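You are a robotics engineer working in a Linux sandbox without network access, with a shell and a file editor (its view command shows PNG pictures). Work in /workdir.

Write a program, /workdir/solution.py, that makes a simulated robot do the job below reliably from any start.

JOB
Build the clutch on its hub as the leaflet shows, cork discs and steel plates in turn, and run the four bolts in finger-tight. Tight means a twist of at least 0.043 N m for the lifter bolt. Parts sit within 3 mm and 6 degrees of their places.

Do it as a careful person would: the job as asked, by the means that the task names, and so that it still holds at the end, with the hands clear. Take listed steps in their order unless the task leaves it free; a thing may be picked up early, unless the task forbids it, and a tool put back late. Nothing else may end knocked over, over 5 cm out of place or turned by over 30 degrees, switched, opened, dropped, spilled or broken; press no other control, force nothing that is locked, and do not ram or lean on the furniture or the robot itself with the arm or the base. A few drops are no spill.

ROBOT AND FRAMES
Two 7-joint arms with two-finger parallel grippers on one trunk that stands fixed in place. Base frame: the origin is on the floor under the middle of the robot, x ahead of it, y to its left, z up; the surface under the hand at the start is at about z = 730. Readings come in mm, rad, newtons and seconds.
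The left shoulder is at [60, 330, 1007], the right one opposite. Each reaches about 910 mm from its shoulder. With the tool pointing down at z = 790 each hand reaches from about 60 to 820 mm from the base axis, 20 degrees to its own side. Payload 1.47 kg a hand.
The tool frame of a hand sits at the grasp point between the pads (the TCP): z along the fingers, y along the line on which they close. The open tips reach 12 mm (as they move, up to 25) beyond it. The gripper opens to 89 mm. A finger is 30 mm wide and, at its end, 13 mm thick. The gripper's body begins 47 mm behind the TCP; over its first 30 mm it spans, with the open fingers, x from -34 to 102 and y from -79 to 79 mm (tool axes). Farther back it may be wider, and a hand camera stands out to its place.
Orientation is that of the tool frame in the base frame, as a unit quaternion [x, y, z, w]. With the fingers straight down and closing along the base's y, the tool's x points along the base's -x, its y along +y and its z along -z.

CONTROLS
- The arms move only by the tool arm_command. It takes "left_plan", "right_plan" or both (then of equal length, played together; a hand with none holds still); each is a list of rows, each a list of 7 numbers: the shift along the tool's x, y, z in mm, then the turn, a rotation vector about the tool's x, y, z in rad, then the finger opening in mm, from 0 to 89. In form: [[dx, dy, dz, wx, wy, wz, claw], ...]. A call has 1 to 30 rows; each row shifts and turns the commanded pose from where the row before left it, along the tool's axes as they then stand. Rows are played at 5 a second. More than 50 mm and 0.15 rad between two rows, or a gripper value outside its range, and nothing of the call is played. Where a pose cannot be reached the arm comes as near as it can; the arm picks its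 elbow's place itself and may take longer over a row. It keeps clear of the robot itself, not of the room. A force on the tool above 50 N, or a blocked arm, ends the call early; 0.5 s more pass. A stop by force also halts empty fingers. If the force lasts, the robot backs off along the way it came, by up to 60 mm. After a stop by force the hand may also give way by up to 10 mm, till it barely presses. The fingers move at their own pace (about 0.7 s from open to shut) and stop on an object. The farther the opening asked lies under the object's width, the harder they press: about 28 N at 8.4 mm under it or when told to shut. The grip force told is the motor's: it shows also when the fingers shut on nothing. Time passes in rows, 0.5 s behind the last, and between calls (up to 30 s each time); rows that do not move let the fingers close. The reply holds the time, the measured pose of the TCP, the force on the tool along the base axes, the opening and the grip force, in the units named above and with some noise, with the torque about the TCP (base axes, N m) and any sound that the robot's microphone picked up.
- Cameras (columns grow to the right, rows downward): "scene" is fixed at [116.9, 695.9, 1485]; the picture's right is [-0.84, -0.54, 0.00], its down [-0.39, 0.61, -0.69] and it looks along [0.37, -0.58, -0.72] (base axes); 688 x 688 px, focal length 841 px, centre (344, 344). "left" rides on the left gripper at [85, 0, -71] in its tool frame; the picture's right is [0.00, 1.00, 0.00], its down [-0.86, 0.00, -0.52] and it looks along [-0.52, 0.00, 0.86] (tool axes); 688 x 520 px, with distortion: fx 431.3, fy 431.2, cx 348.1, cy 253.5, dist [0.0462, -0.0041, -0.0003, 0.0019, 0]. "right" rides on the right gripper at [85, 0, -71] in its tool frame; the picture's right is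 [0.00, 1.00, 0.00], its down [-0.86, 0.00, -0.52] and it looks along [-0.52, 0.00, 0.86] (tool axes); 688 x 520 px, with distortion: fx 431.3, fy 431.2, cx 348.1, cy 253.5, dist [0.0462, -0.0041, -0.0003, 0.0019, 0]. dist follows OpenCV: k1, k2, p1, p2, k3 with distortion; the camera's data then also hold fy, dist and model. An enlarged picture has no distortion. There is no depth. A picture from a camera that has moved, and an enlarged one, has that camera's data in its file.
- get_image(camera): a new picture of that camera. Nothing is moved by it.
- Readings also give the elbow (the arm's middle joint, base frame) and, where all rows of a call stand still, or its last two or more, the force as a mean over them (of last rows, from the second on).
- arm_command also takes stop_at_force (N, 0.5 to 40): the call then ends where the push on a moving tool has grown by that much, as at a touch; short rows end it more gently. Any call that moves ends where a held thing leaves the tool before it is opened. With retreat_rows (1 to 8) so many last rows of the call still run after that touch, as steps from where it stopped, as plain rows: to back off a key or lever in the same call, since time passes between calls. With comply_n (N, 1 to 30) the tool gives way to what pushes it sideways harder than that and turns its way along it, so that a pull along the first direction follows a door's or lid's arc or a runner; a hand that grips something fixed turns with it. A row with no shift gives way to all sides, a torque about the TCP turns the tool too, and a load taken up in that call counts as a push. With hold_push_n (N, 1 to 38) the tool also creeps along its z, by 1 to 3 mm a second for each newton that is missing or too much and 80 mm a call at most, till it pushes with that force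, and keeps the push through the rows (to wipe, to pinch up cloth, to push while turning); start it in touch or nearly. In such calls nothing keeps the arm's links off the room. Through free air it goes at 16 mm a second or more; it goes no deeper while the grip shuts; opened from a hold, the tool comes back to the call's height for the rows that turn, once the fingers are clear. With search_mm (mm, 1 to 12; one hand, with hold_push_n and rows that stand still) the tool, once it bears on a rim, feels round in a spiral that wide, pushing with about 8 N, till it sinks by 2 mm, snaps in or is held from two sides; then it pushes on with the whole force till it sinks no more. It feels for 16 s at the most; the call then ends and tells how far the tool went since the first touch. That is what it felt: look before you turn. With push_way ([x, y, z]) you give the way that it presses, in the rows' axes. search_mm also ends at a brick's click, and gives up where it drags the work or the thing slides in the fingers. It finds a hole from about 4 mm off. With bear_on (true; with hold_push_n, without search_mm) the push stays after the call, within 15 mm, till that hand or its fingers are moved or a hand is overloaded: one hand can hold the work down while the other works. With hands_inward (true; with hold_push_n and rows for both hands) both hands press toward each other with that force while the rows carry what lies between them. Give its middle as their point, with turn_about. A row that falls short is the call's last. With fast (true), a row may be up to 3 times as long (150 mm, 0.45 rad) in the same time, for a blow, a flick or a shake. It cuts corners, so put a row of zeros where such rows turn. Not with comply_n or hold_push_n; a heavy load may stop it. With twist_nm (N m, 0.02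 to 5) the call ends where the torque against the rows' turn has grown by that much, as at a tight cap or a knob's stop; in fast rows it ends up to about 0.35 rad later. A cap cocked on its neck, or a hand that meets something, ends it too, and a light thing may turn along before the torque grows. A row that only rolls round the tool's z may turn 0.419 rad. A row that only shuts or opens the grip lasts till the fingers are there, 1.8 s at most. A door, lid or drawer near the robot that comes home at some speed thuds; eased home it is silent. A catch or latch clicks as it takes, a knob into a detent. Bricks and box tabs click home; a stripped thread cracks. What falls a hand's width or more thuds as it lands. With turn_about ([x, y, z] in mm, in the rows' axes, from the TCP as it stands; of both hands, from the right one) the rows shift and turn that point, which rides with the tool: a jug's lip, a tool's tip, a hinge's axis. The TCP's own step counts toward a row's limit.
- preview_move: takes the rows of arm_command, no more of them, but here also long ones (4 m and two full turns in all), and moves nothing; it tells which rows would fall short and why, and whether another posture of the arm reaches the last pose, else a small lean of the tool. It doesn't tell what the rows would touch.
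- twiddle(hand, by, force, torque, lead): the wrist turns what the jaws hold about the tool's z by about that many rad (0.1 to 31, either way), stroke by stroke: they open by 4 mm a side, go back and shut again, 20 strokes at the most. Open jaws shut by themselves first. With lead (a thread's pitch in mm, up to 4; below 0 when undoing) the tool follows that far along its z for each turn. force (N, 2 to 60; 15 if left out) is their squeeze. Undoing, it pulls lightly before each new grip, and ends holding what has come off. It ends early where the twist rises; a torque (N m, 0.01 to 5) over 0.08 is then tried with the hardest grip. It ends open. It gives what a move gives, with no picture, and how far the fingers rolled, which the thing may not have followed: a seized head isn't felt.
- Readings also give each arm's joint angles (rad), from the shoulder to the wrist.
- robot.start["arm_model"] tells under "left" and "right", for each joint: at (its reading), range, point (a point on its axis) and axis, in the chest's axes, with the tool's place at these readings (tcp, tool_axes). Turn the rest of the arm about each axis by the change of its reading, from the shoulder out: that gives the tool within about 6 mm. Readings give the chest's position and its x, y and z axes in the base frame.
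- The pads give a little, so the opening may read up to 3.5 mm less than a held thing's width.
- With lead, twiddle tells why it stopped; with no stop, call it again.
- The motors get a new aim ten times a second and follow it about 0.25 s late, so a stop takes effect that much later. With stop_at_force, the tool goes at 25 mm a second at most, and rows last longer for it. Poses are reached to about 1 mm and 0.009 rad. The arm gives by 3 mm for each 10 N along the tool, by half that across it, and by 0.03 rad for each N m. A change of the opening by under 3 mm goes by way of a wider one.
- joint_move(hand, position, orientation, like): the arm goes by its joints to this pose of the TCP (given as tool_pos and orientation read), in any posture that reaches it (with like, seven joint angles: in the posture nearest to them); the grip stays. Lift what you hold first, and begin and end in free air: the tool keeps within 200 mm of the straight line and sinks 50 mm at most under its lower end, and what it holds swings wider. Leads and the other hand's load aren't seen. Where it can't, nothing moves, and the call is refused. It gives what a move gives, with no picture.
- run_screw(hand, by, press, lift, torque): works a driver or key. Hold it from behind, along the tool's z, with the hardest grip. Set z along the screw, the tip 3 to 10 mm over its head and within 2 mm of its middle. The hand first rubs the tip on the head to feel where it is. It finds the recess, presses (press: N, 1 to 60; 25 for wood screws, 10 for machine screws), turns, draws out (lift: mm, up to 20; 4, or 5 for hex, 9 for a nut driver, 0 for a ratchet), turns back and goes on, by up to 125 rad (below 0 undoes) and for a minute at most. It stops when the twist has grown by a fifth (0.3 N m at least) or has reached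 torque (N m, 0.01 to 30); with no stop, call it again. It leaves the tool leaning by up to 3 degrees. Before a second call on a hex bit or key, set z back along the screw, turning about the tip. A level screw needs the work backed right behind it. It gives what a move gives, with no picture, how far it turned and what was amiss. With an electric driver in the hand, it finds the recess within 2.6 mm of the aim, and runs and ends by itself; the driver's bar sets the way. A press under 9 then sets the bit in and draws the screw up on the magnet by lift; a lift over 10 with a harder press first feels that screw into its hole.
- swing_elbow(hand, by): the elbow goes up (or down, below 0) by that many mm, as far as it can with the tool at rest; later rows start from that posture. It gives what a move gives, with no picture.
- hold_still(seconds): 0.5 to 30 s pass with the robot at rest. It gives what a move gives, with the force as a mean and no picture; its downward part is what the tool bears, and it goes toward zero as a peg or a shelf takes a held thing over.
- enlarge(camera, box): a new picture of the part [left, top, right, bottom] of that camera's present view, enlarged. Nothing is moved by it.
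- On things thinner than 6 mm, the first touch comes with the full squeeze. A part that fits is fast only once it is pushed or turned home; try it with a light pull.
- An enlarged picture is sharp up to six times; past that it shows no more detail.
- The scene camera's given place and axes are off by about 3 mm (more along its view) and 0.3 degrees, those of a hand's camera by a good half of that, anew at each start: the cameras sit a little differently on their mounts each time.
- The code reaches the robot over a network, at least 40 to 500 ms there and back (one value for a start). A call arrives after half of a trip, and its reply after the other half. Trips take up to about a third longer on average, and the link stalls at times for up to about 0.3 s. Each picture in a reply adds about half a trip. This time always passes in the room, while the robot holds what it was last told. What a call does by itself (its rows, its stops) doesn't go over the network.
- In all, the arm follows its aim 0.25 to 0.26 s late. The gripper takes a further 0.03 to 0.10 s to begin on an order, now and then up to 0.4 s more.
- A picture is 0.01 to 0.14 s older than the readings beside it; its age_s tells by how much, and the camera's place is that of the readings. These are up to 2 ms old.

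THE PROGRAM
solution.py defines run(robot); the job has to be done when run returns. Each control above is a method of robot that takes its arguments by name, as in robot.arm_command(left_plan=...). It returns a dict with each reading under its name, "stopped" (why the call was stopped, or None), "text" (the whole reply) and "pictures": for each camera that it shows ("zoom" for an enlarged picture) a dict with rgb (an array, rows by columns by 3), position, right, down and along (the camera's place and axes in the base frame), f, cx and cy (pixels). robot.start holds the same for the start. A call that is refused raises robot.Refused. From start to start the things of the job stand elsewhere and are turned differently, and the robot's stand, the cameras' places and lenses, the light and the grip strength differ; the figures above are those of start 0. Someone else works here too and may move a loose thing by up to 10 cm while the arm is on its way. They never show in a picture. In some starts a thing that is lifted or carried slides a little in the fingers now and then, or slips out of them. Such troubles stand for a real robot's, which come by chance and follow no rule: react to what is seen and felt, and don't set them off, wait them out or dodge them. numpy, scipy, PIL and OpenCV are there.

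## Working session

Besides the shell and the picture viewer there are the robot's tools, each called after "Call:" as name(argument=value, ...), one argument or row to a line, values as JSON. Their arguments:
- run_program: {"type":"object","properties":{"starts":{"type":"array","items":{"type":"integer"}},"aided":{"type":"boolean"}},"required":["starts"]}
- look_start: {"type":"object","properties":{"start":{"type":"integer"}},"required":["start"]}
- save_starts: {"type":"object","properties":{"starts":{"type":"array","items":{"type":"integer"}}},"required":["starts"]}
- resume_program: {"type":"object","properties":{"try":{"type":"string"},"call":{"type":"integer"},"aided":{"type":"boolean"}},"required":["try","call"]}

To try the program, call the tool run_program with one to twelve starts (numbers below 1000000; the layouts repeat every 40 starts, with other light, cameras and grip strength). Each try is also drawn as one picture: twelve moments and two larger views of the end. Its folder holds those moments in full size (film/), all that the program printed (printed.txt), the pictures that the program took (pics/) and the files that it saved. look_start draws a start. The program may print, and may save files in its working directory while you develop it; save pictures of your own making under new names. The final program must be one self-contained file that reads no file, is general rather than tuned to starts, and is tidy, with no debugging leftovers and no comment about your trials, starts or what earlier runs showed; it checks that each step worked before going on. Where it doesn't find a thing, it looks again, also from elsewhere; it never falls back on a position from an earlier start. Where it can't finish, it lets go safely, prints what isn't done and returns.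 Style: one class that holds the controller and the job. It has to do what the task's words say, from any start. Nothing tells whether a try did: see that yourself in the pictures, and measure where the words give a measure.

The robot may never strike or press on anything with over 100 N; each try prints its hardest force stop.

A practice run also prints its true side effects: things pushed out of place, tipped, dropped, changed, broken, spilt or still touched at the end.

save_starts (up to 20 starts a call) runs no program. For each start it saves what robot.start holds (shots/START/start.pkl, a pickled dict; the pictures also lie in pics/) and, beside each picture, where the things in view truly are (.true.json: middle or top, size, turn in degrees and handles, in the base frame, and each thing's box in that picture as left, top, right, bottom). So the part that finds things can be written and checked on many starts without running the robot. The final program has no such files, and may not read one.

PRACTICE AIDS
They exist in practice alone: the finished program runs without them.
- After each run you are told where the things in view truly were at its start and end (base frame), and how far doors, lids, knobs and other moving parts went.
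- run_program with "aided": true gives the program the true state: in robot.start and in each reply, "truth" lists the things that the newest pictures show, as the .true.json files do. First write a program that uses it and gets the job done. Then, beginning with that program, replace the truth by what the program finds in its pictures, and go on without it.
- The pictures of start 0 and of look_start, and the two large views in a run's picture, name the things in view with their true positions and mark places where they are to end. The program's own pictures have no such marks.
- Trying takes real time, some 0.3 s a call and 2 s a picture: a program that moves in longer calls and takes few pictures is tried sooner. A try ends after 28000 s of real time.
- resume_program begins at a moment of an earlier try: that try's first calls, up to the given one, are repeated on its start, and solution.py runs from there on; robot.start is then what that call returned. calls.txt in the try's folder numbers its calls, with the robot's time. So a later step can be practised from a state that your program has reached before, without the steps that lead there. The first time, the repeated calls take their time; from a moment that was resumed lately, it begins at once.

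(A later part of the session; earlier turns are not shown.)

```bash
cd /workdir; wc -l src/*; cat src/a_base.py src/b_shapes.py
```

```text
   109 src/a_base.py
   127 src/b_shapes.py
   268 src/c_fit.py
   117 src/d_hand.py
   190 src/e_room.py
   169 src/f_hint.py
   140 src/m_core.py
   178 src/n_travel.py
   151 src/o_find.py
   265 src/p_handle.py
   266 src/q_job.py
  1980 total
"""Builds a multi-plate clutch on its hub with two arms and their hand cameras.

Lengths are in mm, angles in radians unless a name or a docstring says degrees.
A pose is a pair (position, rotation matrix).
"""
from bisect import bisect
from functools import partial
from itertools import islice, product
from operator import attrgetter, itemgetter
from types import SimpleNamespace as Record

import cv2
import numpy as np
from scipy.spatial.distance import cdist
from scipy.spatial.transform import Rotation

HANDS = ("left", "right")
RINGS, ROUND, SLIM = ("cork", "steel"), ("cork", "steel", "gold"), ("spring", "bolt")
UP = np.array([0.0, 0.0, 1.0])
FINGERS_DOWN = np.diag([-1.0, 1.0, -1.0])
TABLE = 730.0
BOARD_TOP, RIB_TOP = TABLE + 6, TABLE + 13
CRUISE = TABLE + 115
HOVER = 15.0
RELEASE = 5.5
ROLL = 23.0
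FINGER_TIGHT = 0.1
OVERVIEW, CLOSE_VIEW = 390.0, 250.0
LIKELY = 0.4
DRAW_BACK = 45.0
WORK_AREA = np.array([(-140.0, -465.0), (420.0, 520.0)])


# ---------------------------------------------------------------- geometry

def without(things, thing):
    return [other for other in things if other is not thing]


def unit(v):
    v = np.asarray(v, float)
    return v / np.maximum(norm(v), 1e-9)[..., None]


def norm(v):
    return np.sqrt(np.einsum("...i,...i->...", v, v))


def turn(vector):
    """Rotation matrix of a rotation vector."""
    return cv2.Rodrigues(np.array(vector, float))[0]


def turn_of(matrix):
    return cv2.Rodrigues(matrix)[0].ravel()


def about_x(degrees):
    return turn([np.radians(degrees), 0, 0])


def about_y(degrees):
    return turn([0, np.radians(degrees), 0])


def about_z(degrees):
    return turn([0, 0, np.radians(degrees)])


def swing(start, end):
    """The shortest rotation that takes one direction to another."""
    axis = np.cross(unit(start), unit(end))
    if norm(axis) < 1e-9:
        axis = np.cross(unit(start), [0.6, 0.8, 0.0]) * 1e-8
    return turn(unit(axis * 1e6) * np.arctan2(norm(axis), unit(start) @ unit(end)))


def degrees_between(a, b):
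    return np.degrees(np.arccos(np.clip(unit(a) @ unit(b), -1, 1)))


def wrap(value, period=360.0):
    return (value + period / 2) % period - period / 2


def heading(v):
    """Degrees from the x axis to a vector, seen from above."""
    return np.degrees(np.arctan2(v[1], v[0]))


def spoke(degrees):
    a = np.radians(degrees)
    return np.stack([np.cos(a), np.sin(a), 0 * a], -1)


def to_world(pose, points):
    return np.asarray(points, float) @ pose[1].T + pose[0]


def to_local(pose, points):
    return (np.asarray(points, float) - pose[0]) @ pose[1]


def compose(outer, inner):
    return to_world(outer, inner[0]), outer[1] @ inner[1]


def inverse(pose):
    return -pose[1].T @ pose[0], pose[1].T


# ------------------------------------------------------------------ shapes
# A shape has its origin under its middle and z along its axis. It is a set of
# edge points (place, tangent, normal of the wall, +1 for an upper edge or -1
# for a lower one, 1 if the edge looks the same at any turn about z) and a set
# of tubes (x, y, inner radius, outer radius, bottom, top) that hide edges.

def arc(radius, degrees, centre=(0, 0), hole=False):
    """Points of a circle at the given angles, with the normals of its wall."""
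    way = spoke(np.asarray(degrees, float).ravel())
    return way * radius + [*centre, 0], -way if hole else way


def circle(radius, count, centre=(0, 0), hole=False):
    return arc(radius, (np.arange(count) + 0.5) * 360 / count, centre, hole)


def repeated(points, normals, count, first=0.0):
    turns = [about_z(first + 360 / count * k) for k in range(count)]
    flat = [np.c_[np.array(a, float), np.zeros(len(a))] for a in (points, normals)]
    return tuple(np.vstack([a @ t.T for t in turns]) for a in flat)


def edge(contour, z, side=1, is_round=False):
    points, normals = contour
    tags = np.tile([side, is_round], (len(points), 1))
    return np.c_[points + z * UP, np.cross(UP, normals), normals, tags]


def wall(contour, bottom, top, is_round=False):
    return np.vstack([edge(contour, top, 1, is_round), edge(contour, bottom, -1, is_round)])


def shape(edges, tubes, period, flanks=()):
    tubes = np.array(tubes, float)
    return Record(edges=np.vstack(edges), tubes=tubes, period=period, flanks=flanks,
                  radius=(norm(tubes[:, :2]) + tubes[:, 3]).max(), height=tubes[:, 5].max())


def twelfths(*offsets):
    return np.add.outer(np.arange(12) * 30.0, offsets)


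def teeth(root, tip, width):
    """Tips and flanks of twelve square teeth."""
    way, half, middle = np.sign(tip - root), width / 2, (root + tip) / 2
    return repeated([(tip, -half / 2), (tip, half / 2), (middle, -half), (middle, half)],
                    [(way, 0), (way, 0), (0, -1), (0, 1)], 12)


def star_rim():
    half = np.array([(20.4, 5), (22.2, 9), (23.2, 14.3), (22.5, 18.7)])
    slant = spoke(np.array([-25.0, -21, 0, 22]))[:, :2]
    return repeated([(19, 0), *half, (21.1, 21.1), *half[:, ::-1]],
                    [(1, 0), *slant, (0.707, 0.707), *slant[:, ::-1]], 4)


def hub_shape():
    sides = ([(58.6, y) for y in range(-60, 61, 15)], [(x, 68.4) for x in range(-48, 49, 16)])
    edges = [wall(circle(51.8, 60), FLANGE_TOP - 4, FLANGE_TOP, True),
             edge(circle(36.1, 48), DRUM_TOP, 1, True),
             edge(circle(34.2, 48, hole=True), DRUM_TOP, 1, True),
             edge(repeated(sides[0], [(1, 0)] * len(sides[0]), 2), 0),
             edge(repeated(sides[1], [(0, 1)] * len(sides[1]), 2), 0)]
    edges += [edge(circle(3.15, 12, p, hole=True), POST_TOP) for p in POSTS]
    posts = [(*p, 0, 5, 30, POST_TOP) for p in POSTS]
    tubes = [(0, 0, 0, 51.8, FLANGE_TOP - 4, FLANGE_TOP), (0, 0, 34.2, 36.1, FLANGE_TOP, DRUM_TOP),
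             (0, 0, 34.2, 39, FLANGE_TOP, DRUM_TOP - 6), (0, 0, 0, 25, 0, FLANGE_TOP),
             *[(*screw, 0, 7.5, 0, 5.5) for screw in SCREWS]]
    return shape(edges, tubes + posts, 180, [(*p, 5, DRUM_TOP + 2, POST_TOP - 2) for p in POSTS])


def bolt_shape():
    corners = [[*(5.77 * spoke(angle) + z * UP), *UP, *spoke(angle + slant), 0, 0]
               for angle in np.arange(30.0, 360, 60) for z, slant in ((15.5, -25), (16.7, 25), (17.9, -25), (19.1, 25))]
    edges = [edge(circle(4.45, 16), 21, 1, True), wall(circle(7, 28), 13, 14.15, True),
             edge(circle(2.8, 14), 0.9, -1, True), corners,
             edge(repeated([(5, -1.73), (5, 0), (5, 1.73)], [(1, 0)] * 3, 6), 20.4)]
    return shape(edges, [(0, 0, 0, 3, 0, 13), (0, 0, 0, 7, 13, 14.15), (0, 0, 0, 5.2, 14.15, 20.4)], 60,
                 [(0, 0, 2.8, 1, 12)])


def coil(turns=5.5, end=0.9, rise=2.05, radius=6.8, low=1.08):
    """The middle of a spring's wire; the coils at its ends lie closer."""
    along = np.linspace(0, turns, int(turns * 64))
    heights = np.interp(along, [0, end, turns - end, turns], [low, low + rise, 22 - low - rise, 22 - low])
    return radius * spoke(360 * along) + heights[:, None] * UP


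COIL, WIRE = coil(), 1.06
POST = 14.85
POSTS = [(POST, POST), (-POST, -POST), (-POST, POST), (POST, -POST)]
SCREWS = list(product((-48, 48), (-58, 58)))
FLANGE, FLANGE_TOP, DRUM_TOP, POST_TOP = 51.8, 26.0, 51.8, 71.6
BASE_SIZE, BASE_TOP, BOLT_SEAT = np.array([58.6, 68.4]), TABLE + 8, 61.7
STEPS = [*[(RINGS[k % 2], (0, 0, FLANGE_TOP - 0.2 + 2.22 * k)) for k in range(7)], ("gold", (0, 0, 41.8)),
         *[("spring", (*post, 46.0)) for post in POSTS], ("star", (0, 0, 68.2)), *[("bolt", (*post, 68.0)) for post in POSTS]]
NAMES = {"cork": "cork disc", "steel": "steel plate", "gold": "pressure plate", "spring": "spring",
         "star": "star plate", "bolt": "bolt"}
SHAPES = {
    "hub": hub_shape(),
    "posts": shape([edge(circle(3.15, 24, p, hole=True), POST_TOP) for p in POSTS],
                   [(*p, 0, 5, 30, POST_TOP) for p in POSTS], 90),
    "cork": shape([edge(arc(50.7, twelfths(3.5, 11, 19, 26.5)), 3, 1, True),
                   edge(circle(40.7, 48, hole=True), 3, 1, True),
                   edge(circle(40.05, 48, hole=True), 2.1, 1, True),
                   edge(circle(40.05, 48, hole=True), 0.7, -1, True),
                   edge(teeth(52, 57, 11.2), 2.3)],
                  [(0, 0, 40.1, 51, 0, 3)], 30),
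    "steel": shape([wall(circle(51.1, 72), 0, 2, True),
                    wall(arc(40.2, twelfths(8, 15, 22), hole=True), 0, 2, True),
                    edge(teeth(40.2, 37.3, 6.2), 2)],
                   [(0, 0, 40.2, 51.1, 0, 2)], 30),
    "gold": shape([edge(circle(51.5, 60), 13.4, 1, True), edge(circle(52.9, 60), 12, 1, True),
                   edge(circle(52.9, 60), 1, -1, True),
                   edge(circle(29.7, 40, hole=True), 12.6, 1, True),
                   edge(circle(11.3, 20, hole=True), 3.4, 1, True),
                   *[edge(circle(5.5, 12, p, hole=True), 3.4) for p in POSTS]],
                  [(0, 0, 29.3, 53, 0, 12.4), (0, 0, 11.3, 30, 0, 3.4)], 90),
    "star": shape([wall(star_rim(), 0.4, 4.7),
                   edge(circle(10.45, 28), 7.5, 1, True), edge(circle(7, 20), 7.5, 1, True),
                   *[edge(circle(5.5, 12, p, hole=True), 5) for p in POSTS]],
                  [(0, 0, 5, 13, 0, 7.7), *[(*p, 5.5, 8.5, 0, 5) for p in POSTS]], 90),
    "spring": shape([wall(circle(6.85, 24), 1.8, 20.2, True)], [(0, 0, 5.7, 8, 0, 22)], 360),
    "bolt": bolt_shape(),
}
```

```bash
cd /workdir; cat src/e_room.py
```

```text
# ------------------------------------------------------------ room and grips
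# Obstacles are rows of x, y, z and a radius.

def surface(model):
    """Points spread over a shape, a few mm apart."""
    points = [model.edges[:, :3]]
    for x, y, inner, outer, bottom, top in model.tubes:
        for radius in np.linspace(inner, outer, int((outer - inner) / 6) + 2):
            levels = int((top - bottom) / 6) + 2 if radius in (inner, outer) else 2
            ring = circle(radius, max(6, int(radius * 1.8)), (x, y))[0]
            points += [ring + z * UP for z in np.linspace(bottom, top, levels)]
    points = np.vstack(points)
    return points[np.unique(np.rint(points / [2, 2, 1]), axis=0, return_index=True)[1]]


SURFACES = {kind: surface(model) for kind, model in SHAPES.items()}
BASE_PLATE = np.mgrid[-56:57:4, -66:67:4, -3:-2].reshape(3, -1).T


def skin(thing):
    return to_world(thing.pose, SURFACES[thing.kind])


def middle(thing):
    return to_world(thing.pose, UP * SHAPES[thing.kind].height / 2)


def balls(points, radius):
    return np.c_[points, np.full(len(points), radius)]


def box_gaps(boxes, points, radii):
    """For each box, how far the nearest ball is from it; below zero if one is inside."""
    if not len(points):
        return np.full(len(boxes), 99.0)
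    outside = np.maximum(boxes[:, None, 0] - points, points - boxes[:, None, 1])
    return (norm(np.maximum(outside, 0)) + np.minimum(outside.max(2), 0) - radii).min(1)


def ball_gap(first, second):
    if not len(first) or not len(second):
        return 99.0
    return (cdist(first[:, :3], second[:, :3]) - first[:, 3:] - second[:, 3]).min()


def arm_balls(points):
    """Balls that fill an arm from the elbow to the wrist."""
    return balls(np.vstack([np.linspace(points[3], points[4], 7), np.linspace(points[4], points[6], 3)[1:]]), 55)


def poses_between(start, end, step):
    """Poses along a straight line, both ends included, at most a step apart."""
    change = change_between(start, end)
    count = int(max(1, np.ceil(norm(change[:3]) / step), np.ceil(norm(change[3:]) / 0.12)))
    return [moved(start, change * k / count) for k in range(count + 1)]


def hand_axes(yaw, lean):
    """Tool axes; a positive lean raises the camera, and at yaw 180 the camera is ahead."""
    return about_z(yaw) @ about_y(lean) @ FINGERS_DOWN


def make_grip(thing, frame, yaw, lean, point, below, width, cost, across=None, play=7.0, squeeze=None, least=None):
    """A grip on a point, with the fingers reaching so far below it along the frame's z.

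    The point lies so far across the pads from their middle; left out, it lies over their lowest corner.
    """
    axes, slant = frame @ hand_axes(yaw, lean), np.radians(abs(lean))
    if across is None:
        across = np.sign(lean) * min(below / (2 * np.sin(slant) + 1e-9) - 16, 0)
        back = (below - (16 - abs(across)) * np.sin(slant)) / np.cos(slant)
    else:
        back = below * np.cos(slant)
    pose = (point - axes @ [across, 0, tip_reach(width) - back], axes)
    return Record(local=compose(inverse(thing.pose), pose), way=frame[:, 2], width=width, cost=cost,
                  opening=width + play, claw=0.0 if squeeze is None else width - squeeze,
                  point=to_local(thing.pose, point), below=below, least=below - 1.2 if least is None else least,
                  floored=False)


def rim_grips(thing):
    """Pinches across the rim of a disc or plate, with upright fingers or with their corners.

    The farther the fingers reach past the rim, the surer the grip; the last resort is to feel for what lies under it.
    """
    cork, half = thing.kind == "cork", SHAPES[thing.kind].height / 2
    outer = 57 if cork else 51.1
    for lean, reach, cost in ((0, 3, 0), (30, 5, 3), (45, 5, 3), (0, 1.7, 3), (45, 2.7, 6), (0, -0.5, 7), (30, -0.5, 12)):
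        inner, least = 40.1 if lean else 37.3, max(-0.8, reach - 1.2 - 0.5 * thing.failures)
        for angle, side in product(range(15 if lean and not cork else 0, 360, 30), (-90, 90)):
            point = to_world(thing.pose, spoke(float(angle)) * (inner + outer) / 2 + half * UP)
            grip = make_grip(thing, thing.pose[1], angle + side, lean, point, half + reach, outer - inner, cost,
                             None if lean else 0, squeeze=7.5, least=half + least)
            grip.floored = reach < 0
            yield grip


def plate_grips(thing):
    """Pinches across the raised rim of the pressure plate."""
    for angle, side, (rank, lean) in product(range(0, 360, 15), (-90, 90), enumerate((30, 45))):
        point = to_world(thing.pose, spoke(float(angle)) * 41 + 9.5 * UP)
        yield make_grip(thing, thing.pose[1], angle + side, lean, point, 4.0, 23.7, rank, least=1.5)


def star_grips(thing):
    """Grips over two sides of the star plate, or over two opposite lobes."""
    point = to_world(thing.pose, 2.5 * UP)
    for yaw, (lean, cost) in product(range(0, 360, 90), ((0, 0), (15, 3), (-15, 4), (30, 4), (45, 5))):
        yield make_grip(thing, thing.pose[1], yaw + 45, lean, point, 2.5 if lean else 2, 59.6, cost + 1, play=8)
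        if abs(lean) < 20:
            yield make_grip(thing, thing.pose[1], yaw, lean, point, 3.5 if lean else 2, 46.4, cost, play=8)


def standing_grips(thing):
    """Grips on the upper end of a spring that stands, or on the flats of a bolt's head."""
    spring = thing.kind == "spring"
    frame, point = (np.eye(3), middle(thing) + 5 * UP) if spring else (thing.pose[1], to_world(thing.pose, 18.5 * UP))
    below, width = (7, 16) if spring else (3.5, 10.5)
    for yaw in range(0, 360, 15):
        askew = 0 if spring else abs(wrap(yaw - 30, 60)) / 15
        for lean, cost in ((30, 0), (15, 1), (42, 2), (0, 3)) if spring else ((15, 0), (0, 1), (30, 1), (42, 3)):
            yield make_grip(thing, frame, yaw, lean, point, below, width, cost + askew, play=9)
        for lean, across in ((0, -10), (0, 10), (-10, -10), (10, 10)):
            yield make_grip(thing, frame, yaw, lean, point, min(below, 4.5), width, 4 + askew, across, play=9)


def lying_grips(thing):
    """Grips from behind on a spring or bolt that lies, such that it can be stood on end."""
    axis = thing.pose[1][:, 2]
    if thing.kind == "spring":
        ends, width = [(middle(thing) + 4 * way, way) for way in (axis, -axis)], 16
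    else:
        ends, width = [(to_world(thing.pose, 13.6 * UP), axis)], 14
    for (point, way), (lean, cost) in product(ends, ((60, 0), (52, 1), (45, 2.5), (-28, 4), (35, 5))):
        yield make_grip(thing, np.eye(3), heading(way) + 180 * (lean < 0), lean, point, 5, width, cost, play=9, least=3)


def stands(thing):
    return abs(thing.pose[1][2, 2]) > 0.8


def is_upside_down(thing):
    return thing.kind == "bolt" and thing.pose[1][2, 2] < -0.8


def grips_on(thing):
    if is_upside_down(thing):
        return []
    makers = {"cork": rim_grips, "steel": rim_grips, "gold": plate_grips, "star": star_grips}
    return list(makers.get(thing.kind, standing_grips if stands(thing) else lying_grips)(thing))


def clear_run(thing, way, obstacles):
    """How far a thing has to be pushed one way till it stands free, or None if it meets something first."""
    points, centre = skin(thing), middle(thing)
    radius = norm((points - centre)[:, :2]).max()
    above = obstacles[obstacles[:, 2] + obstacles[:, 3] > points[:, 2].min() + 3.5]
    beside = above[above[:, 2] - above[:, 3] < points[:, 2].max() - 3]
    for length in np.arange(4.0, 80, 4):
        free, passing = ((norm(group[:, :2] - (centre + length * way)[:2]) - group[:, 3]).min(initial=99.0)
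                         for group in (above, beside))
        if passing < min(radius, 8) - 2:
            return None
        if length > 12 and free > radius + 3:
            return length
    return None


def shoves_for(thing, obstacles, hub):
    """Pushes with the side of one slanting finger of the open hand, or of both fingers shut."""
    points, centre = skin(thing), middle(thing)
    on_base = (abs(to_local(hub.pose, centre)[:2]) < BASE_SIZE).all()
    height = (BASE_TOP if on_base else points[:, 2].min() + 1) + (14 if is_upside_down(thing) else 1.5)
    for angle in range(0, 360, 10):
        way = spoke(float(angle))
        length = clear_run(thing, way, obstacles)
        if length is None:
            continue
        drops = on_base and (abs(to_local(hub.pose, centre + length * way)[:2]) > BASE_SIZE - 3).any()
        behind = centre - way * (((centre - points) @ way).max() + 20.5)
        for side, flip, bite, (rank, slope) in product((-90, 90), (-1, 1), (8, 6, 4, 2), enumerate((90, 60, 45, 38, 32, 27))):
            ahead, slant, opening = spoke(angle + side + 0.0), np.radians(slope), WIDE_OPEN * (slope < 50)
            along = ahead * np.cos(slant) - UP * np.sin(slant)
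            axes = np.c_[flip * way, np.cross(along, flip * way), along]
            tip = np.r_[(behind + bite * ahead)[:2], height + 9.5 * np.cos(slant) + 1.2 * (slope < 35)]
            start = (tip - axes @ [0, -np.sign(axes[2, 1]) * opening / 2, tip_reach(opening)], axes)
            cost = length / 25 + 0.3 * rank + 0.1 * (7 - bite) ** 2 + 3 * max(0, -way[0]) + 1.5 * drops
            yield Record(start=start, way=way, length=length + 5, opening=opening, cost=cost)
```

```bash
cd /workdir; cat src/p_handle.py
```

```text
    # ------------------------------------------------------------ picking up

    def tries_at(self, pose):
        """How often the fingers have been set to work at about this pose."""
        return sum(norm(pose[0] - position) < 15 and abs(np.diag(axes.T @ pose[1])).min() > 0.88 for position, axes in self.tried)

    def clash(self, pose, opening):
        """How far the finger tips at this pose would be in a rib, a board or the bench."""
        x, y = np.mgrid[-15:16:2, -9:10:2].reshape(2, -1)
        tips = to_world(pose, np.c_[x, y + np.sign(y) * opening / 2, np.full(len(x), tip_reach(opening))])
        return (self.ground[cells_of(tips)] - tips[:, 2]).max()

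    def best_grip(self, thing):
        """The hand and the grip that suit a thing best, or None."""
        obstacles, over_hub = self.surroundings(thing), (self.hub.pose[0] + 100 * UP, hand_axes(180, 0))
        handicaps = {hand: 2 * rank + 2 * (self.posture(hand, over_hub) is None) + 3 * self.setbacks.count((hand, thing.kind))
                     for rank, hand in enumerate(self.hands_for(middle(thing)))}
        grips = [(grip, compose(thing.pose, grip.local)) for grip in grips_on(thing)]
        grips = [(grip.cost + 4 * self.tries_at(pose) + 3 * np.clip(self.clash(pose, grip.opening) + 0.3, 0, 3), grip, pose)
                 for grip, pose in grips]
        least, best = np.inf, None
        for cost, grip, pose in sorted(grips, key=itemgetter(0)):
            if cost + min(handicaps.values()) >= least:
                break
            room = self.room(pose, obstacles, grip.opening, grip.width)
            cost += 0 if grip.floored else 1.2 * max(0, 4 - room)
            stops = [(pose[0] + HOVER * grip.way + z * UP, pose[1]) for z in (0, 25, 60, 100)]
            for hand, handicap in handicaps.items():
                strain = self.strain(hand, pose, obstacles) if room > -0.3 and cost + handicap < least else None
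                if strain is not None and cost + handicap + strain < least and all(
                        self.room(stop, obstacles, grip.opening) > min(room, 2) - 0.5
                        and self.strain(hand, stop, obstacles) is not None for stop in stops):
                    least, best = cost + handicap + strain, (hand, grip)
                    note = ('grip', hand, thing.kind, 'cost %.1f room %.1f' % (least, room), 'at', to_world(thing.pose, grip.point), 'below %.1f width %.1f clash %.1f' % (grip.below, grip.width, self.clash(pose, grip.opening)), 'z', pose[1][:, 2])  #D
        if best: log(*note)  #D
        return best

    def close_in(self, hand, thing, grip):
        """Brings the open fingers round a thing; tells whether they are where they should be."""
        for _ in range(3):
            before, goal = self.push(hand), compose(thing.pose, grip.local)
            free = self.slide(hand, (goal[0] + grip.floored * UP, goal[1]), 3, stop_at_force=8)
            if grip.floored or not free:
                self.press(hand, 3, -grip.way)
            bears = self.push(hand) - before > 1.7
            if not self.see_again(hand, thing, spread(1, 1, 1, 1)):
                return False
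            miss = to_world(self.tool(hand), to_local(grip.local, grip.point)) - to_world(thing.pose, grip.point)
            depth, aside = grip.below - miss @ grip.way, abs(miss @ goal[1][:, 1])
            log('  close in', miss, 'depth %.1f of %.1f aside %.1f' % (depth, grip.below, aside), 'push %.1f' % (self.push(hand) - before))  #D
            if aside < 2.5 and depth > grip.least and (bears or grip.floored or depth < grip.below + 1.4):
                return True
            if bears and aside < 2.5:
                return False
            self.shift(hand, 4 * grip.way)
        return False

    def push(self, hand):
        return self.state[hand + "_force"][2]

    def holds(self, hand):
        load = self.load[hand]
        return load is not None and self.opening(hand) > load.width - 2.2

    def has_lost(self, hand):
        return self.load[hand] is not None and not self.holds(hand)

    def see_load(self, hand, doubt, also=()):
        """Measures where the held thing sits in the hand; gives the picture, or None if it is not seen."""
        load = self.load[hand]
        guess = Record(kind=load.kind, pose=compose(self.tool(hand), load.held))
        view = self.look(hand, np.vstack([skin(guess), *also]), 3)
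        found = fit(view, load.kind, guess.pose, doubt)
        log('  load sc %.2f' % found.score, 'slid', change_between(load.held, compose(inverse(view.tool), found.pose)) * [1, 1, 1, 57, 57, 57], 'opening', self.opening(hand), self.state[hand + '_finger_force'])  #D
        if found.score < 0.4:
            return None
        load.held = compose(inverse(view.tool), found.pose)
        return view

    def lift_off(self, hand):
        """Raises the held thing, first drawing it out from under the hub's flange."""
        points = to_local(self.hub.pose, self.load_points(hand, self.aim[hand]))
        under = (norm(points[:, :2]) < FLANGE + 4) & (points[:, 2] < FLANGE_TOP)
        if under.any():
            self.shift(hand, UP * np.clip(FLANGE_TOP - 7 - points[under, 2].max(), 1, 12), 3)
            way = unit(points.mean(0) * [1, 1, 0]) @ self.hub.pose[1].T
            self.shift(hand, way * (FLANGE + 7 - norm(points[:, :2]).min()), 4, stop_at_force=10)
        self.shift(hand, 26 * UP, 5)

    def pick_up(self, hand, thing, grip):
        """One go at picking a thing up; tells whether it is in the hand."""
        self.make_way_for(hand)
        self.set_claw(hand, grip.opening)
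        pose = compose(thing.pose, grip.local)
        self.tried.append(pose)
        if not self.travel(hand, (pose[0] + HOVER * grip.way, pose[1])):
            return False
        if self.see_again(hand, thing, thing.doubt + spread(1, 1, 1, 1)) and self.close_in(hand, thing, grip):
            held = compose(inverse(self.tool(hand)), thing.pose)
            if thing.kind == "spring" and held[1][2, 2] > 0:
                held = compose(held, (SHAPES["spring"].height * UP, about_y(180)))
            self.set_claw(hand, grip.claw, 2)
            log('  shut', self.opening(hand), self.state[hand + '_finger_force'], self.state[hand + '_force'])  #D
            self.load[hand] = Record(kind=thing.kind, held=held, width=grip.width)
            if self.holds(hand) and self.opening(hand) < grip.width + 2:
                self.lift_off(hand)
                if self.holds(hand) and self.see_load(hand, spread(1.5, 1.5, 3, 3)):
                    self.load[hand].width = self.opening(hand)
                    self.loose = without(self.loose, thing)
                    return True
            self.let_go(hand, grip.opening)
        self.shift(hand, 20 * grip.way)
        return False

    def let_go(self, hand, opening):
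        self.load[hand] = None
        self.set_claw(hand, opening, 2)

    # ---------------------------------------------------------------- fitting

    def tool_for(self, hand, place, height):
        """The tool's pose that holds the load over its place on the hub, at a height."""
        goal = compose(self.hub.pose, (np.r_[place[0][:2], height], place[1]))
        return compose(goal, inverse(self.load[hand].held))

    def turns_for(self, hand, place, mouth):
        """The ways to turn the load over its place, best first, each with the height it can go down to."""
        load, obstacles, choices = self.load[hand], self.obstacles(hand), []
        heights = np.arange(mouth + 6, max(place[0][2], mouth - 12), -0.5)
        for angle in range(0, 360, SHAPES[load.kind].period if load.kind not in SLIM else 15):
            turned = (place[0], place[1] @ about_z(angle))
            strains = [self.strain(hand, self.tool_for(hand, turned, mouth + rise), obstacles, 0.4) for rise in (0, 50)]
            if None in strains:
                continue
            clear = bisect(heights, False, key=lambda z: self.room(self.tool_for(hand, turned, z), obstacles,
                                                                   load.width + RELEASE, load.width) < 0.8)
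            if clear:
                depth = heights[clear - 1]
                choices.append((max(strains) + 0.25 * depth + max(0, depth - mouth + 6), turned, depth))
        log('turns', [(round(float(c[0]), 1), round(float(c[2]), 1)) for c in sorted(choices, key=itemgetter(0))[:4]])  #D
        return [choice[1:] for choice in sorted(choices, key=itemgetter(0))]

    def hub_in(self, view, part):
        """The hub's pose as this view shows it, from whatever lies nearest to the part's place."""
        if part.kind in RINGS:
            return fit(view, "hub", self.hub.pose, spread(1.2, 0.8, 0.3, 0.3), [part, *self.built])
        if part.kind in ("gold", "spring"):
            return fit(view, "posts", self.hub.pose, spread(1.2, 0.5, 0.05, 0.3))
        mark = next(thing for thing in self.built if thing.kind == ("gold" if part.kind == "star" else "star"))
        covers = [thing for thing in (part, *self.built) if thing.kind == part.kind]
        found = fit(view, mark.kind, mark.pose, spread(1.2, 0.5, 0.5, 0.5), covers)
        return Record(pose=(self.hub.pose[0] + found.pose[0] - mark.pose[0], self.hub.pose[1]), score=found.score)

    def line_up(self, hand, place, height, tolerance, tries=6):
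        """Brings the load over its place until the picture shows it within the tolerance."""
        load, goal = self.load[hand], (np.r_[place[0][:2], height], place[1])
        posts = to_world(self.hub.pose, [(*post, POST_TOP) for post in POSTS])
        offsets = [np.zeros(3)]
        for attempt in range(tries):
            pose = self.tool_for(hand, place, height)
            self.slide(hand, (pose[0] + np.mean(offsets[-3:], 0), pose[1]), 3, stop_at_force=6)
            view = self.holds(hand) and self.see_load(hand, spread(0.7, 0.7, 1.5, 1.5), [posts - 7, posts + 7])
            if not view:
                return False
            part = Record(kind=load.kind, pose=compose(view.tool, load.held))
            hub = self.hub_in(view, part)
            miss = change_between(compose(hub.pose, goal), part.pose)
            log('  miss', miss * [1, 1, 1, 57, 57, 57], 'hub', to_world(hub.pose, goal[0]) - to_world(self.hub.pose, goal[0]), 'sc %.2f' % hub.score, 'F', self.state[hand + '_force'])  #D
            if norm(miss[:2]) < tolerance * (1 + 0.15 * attempt) and norm(miss[3:]) < 0.04:
                return True
            asked = to_world(self.aim[hand], load.held[0]) - to_world(self.hub.pose, goal[0])
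            offsets.append((asked - miss[:3]) * [1, 1, 0])
        return norm(miss[:2]) < 2.5 * tolerance

    def sink(self, hand, way_down, enough):
        """Lowers the load onto the posts; tells whether it went down far enough."""
        start = self.tool(hand)[0][2]
        if not self.shift(hand, -way_down * UP, 1.2, stop_at_force=3.5) and start - self.tool(hand)[0][2] < enough:
            self.press(hand, 5, rows=2, search_mm=2.5)
        log('  sank %.1f of %.1f' % (start - self.tool(hand)[0][2], way_down), self.state[hand + '_force'])  #D
        return start - self.tool(hand)[0][2] >= enough

    def put_on(self, hand, place):
        """Takes the load to where it can be let go, unless it slips out; gives its place as it is turned, or None."""
        kind = self.load[hand].kind
        mouth = DRUM_TOP if kind in RINGS else POST_TOP
        over = {"cork": 0.7, "steel": 0.7, "bolt": 5}.get(kind, 2)
        for turned, depth in self.turns_for(hand, place, mouth)[:4]:
            height = max(depth, mouth + over)
            if self.travel(hand, self.tool_for(hand, turned, height + 14)) or self.has_lost(hand):
                break
        else:
            return None
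        for _ in range(3):
            lined_up = self.holds(hand) and self.line_up(hand, turned, height, 0.9 if kind in RINGS else 0.7)
            if lined_up and (kind in RINGS or self.sink(hand, height - depth, height - max(depth + 1, mouth - 2.5))):
                return turned
            if self.has_lost(hand):
                return turned
            self.shift(hand, 6 * UP, 3)
        return None

    # ------------------------------------------------------------------ bolts

    def height_of(self, thing):
        return to_local(self.hub.pose, thing.pose[0])[2]

    def see_bolt(self, hand, bolt):
        """Measures a bolt in its post; gives the way from the finger tips to their place on its head, or None."""
        view = self.look(hand, to_world(self.hub.pose, [(*post, POST_TOP + 6) for post in POSTS]), 12)
        hub = self.hub_in(view, bolt)
        seat = to_local(self.hub.pose, bolt.pose[0])
        found = fit(view, "bolt", (to_world(hub.pose, seat), bolt.pose[1]), spread(0.5, 2, 3, 3), any_twist=True)
        seat[2] = to_local(hub.pose, found.pose[0])[2]
        log('  bolt', desc(found), to_local(hub.pose, found.pose[0]), 'hub sc %.2f' % hub.score)  #D
        if min(found.score, hub.score) < 0.4:
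            return None
        bolt.pose, bolt.seen = (to_world(self.hub.pose, seat), found.pose[1]), True
        return to_world(hub.pose, seat + 16.3 * UP) - to_world(view.tool, tip_reach(10) * UP)

    def strokes(self, hand, offset, rolls):
        """Moves by an offset and turns a bolt by strokes of so many rows; tells whether they met a twist."""
        start = (self.aim[hand][0] + offset, self.aim[hand][1])
        rows = [(0, 4), *[(ROLL, 4)] * rolls, (0, 4), (0, 15), *[(-ROLL, 15)] * rolls, (0, 15)]
        rows = [[0, 0, 0, 0, 0, np.radians(roll), claw] for roll, claw in rows] * (29 // len(rows))
        if self.play(hand, [[*offset @ start[1], 0, 0, 0, 15]] + rows, twist_nm=FINGER_TIGHT):
            return False
        met = "torque" in self.state["stopped"]
        self.set_claw(hand, 15)
        self.slide(hand, start)
        return met

    def run_in(self, hand, bolt):
        """Turns a bolt with the fingers until it is down on its post and tight; tells whether it is.

        Beside other bolts the fingers only have room while they close along a side of the square of posts.
        """
        crowded = any(other.kind == "bolt" and 10 < norm(other.pose[0] - bolt.pose[0]) < 36 for other in self.built)
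        self.set_claw(hand, 15)
        obstacles, over, choices = self.obstacles(hand), bolt.pose[0] + (tip_reach(10) + 26) * UP, []
        for rolls, side in product((2,) if crowded else (5, 2), range(0, 360, 90)):
            sweep = [(over, self.hub.pose[1] @ hand_axes(side + ROLL * (1 - k), 0)) for k in range(rolls + 1)]
            strains = [self.strain(hand, pose, obstacles) for pose in sweep]
            if (self.hub.pose[0] - over) @ sweep[0][1][:, 0] > 0 and None not in strains:
                choices.append((max(strains) - rolls, rolls, sweep[0]))
        rolls = next((rolls for _, rolls, pose in sorted(choices, key=itemgetter(0)) if self.travel(hand, pose)), 0)
        if not rolls:
            return False
        met = tight = False
        for _ in range(36):
            before = heading(bolt.pose[1][:, 0])
            miss = self.see_bolt(hand, bolt)
            if miss is None:
                break
            log('HEIGHT %.1f' % self.height_of(bolt), 'hex %.1f' % wrap(heading(bolt.pose[1][:, 0]), 60), miss, self.state['t'])  #D
            tight = (met and abs(wrap(heading(bolt.pose[1][:, 0]) - before, 60)) < 4
                     and self.height_of(bolt) < BOLT_SEAT + 1.8)
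            if tight:
                break
            if norm(miss) > 2.6:
                self.shift(hand, miss * 0.85, 2, stop_at_force=6)
            met = norm(miss) <= 2.6 and self.strokes(hand, 0.4 * miss - rolls * 0.12 * UP, rolls)
        self.shift(hand, 25 * UP)
        return tight
```

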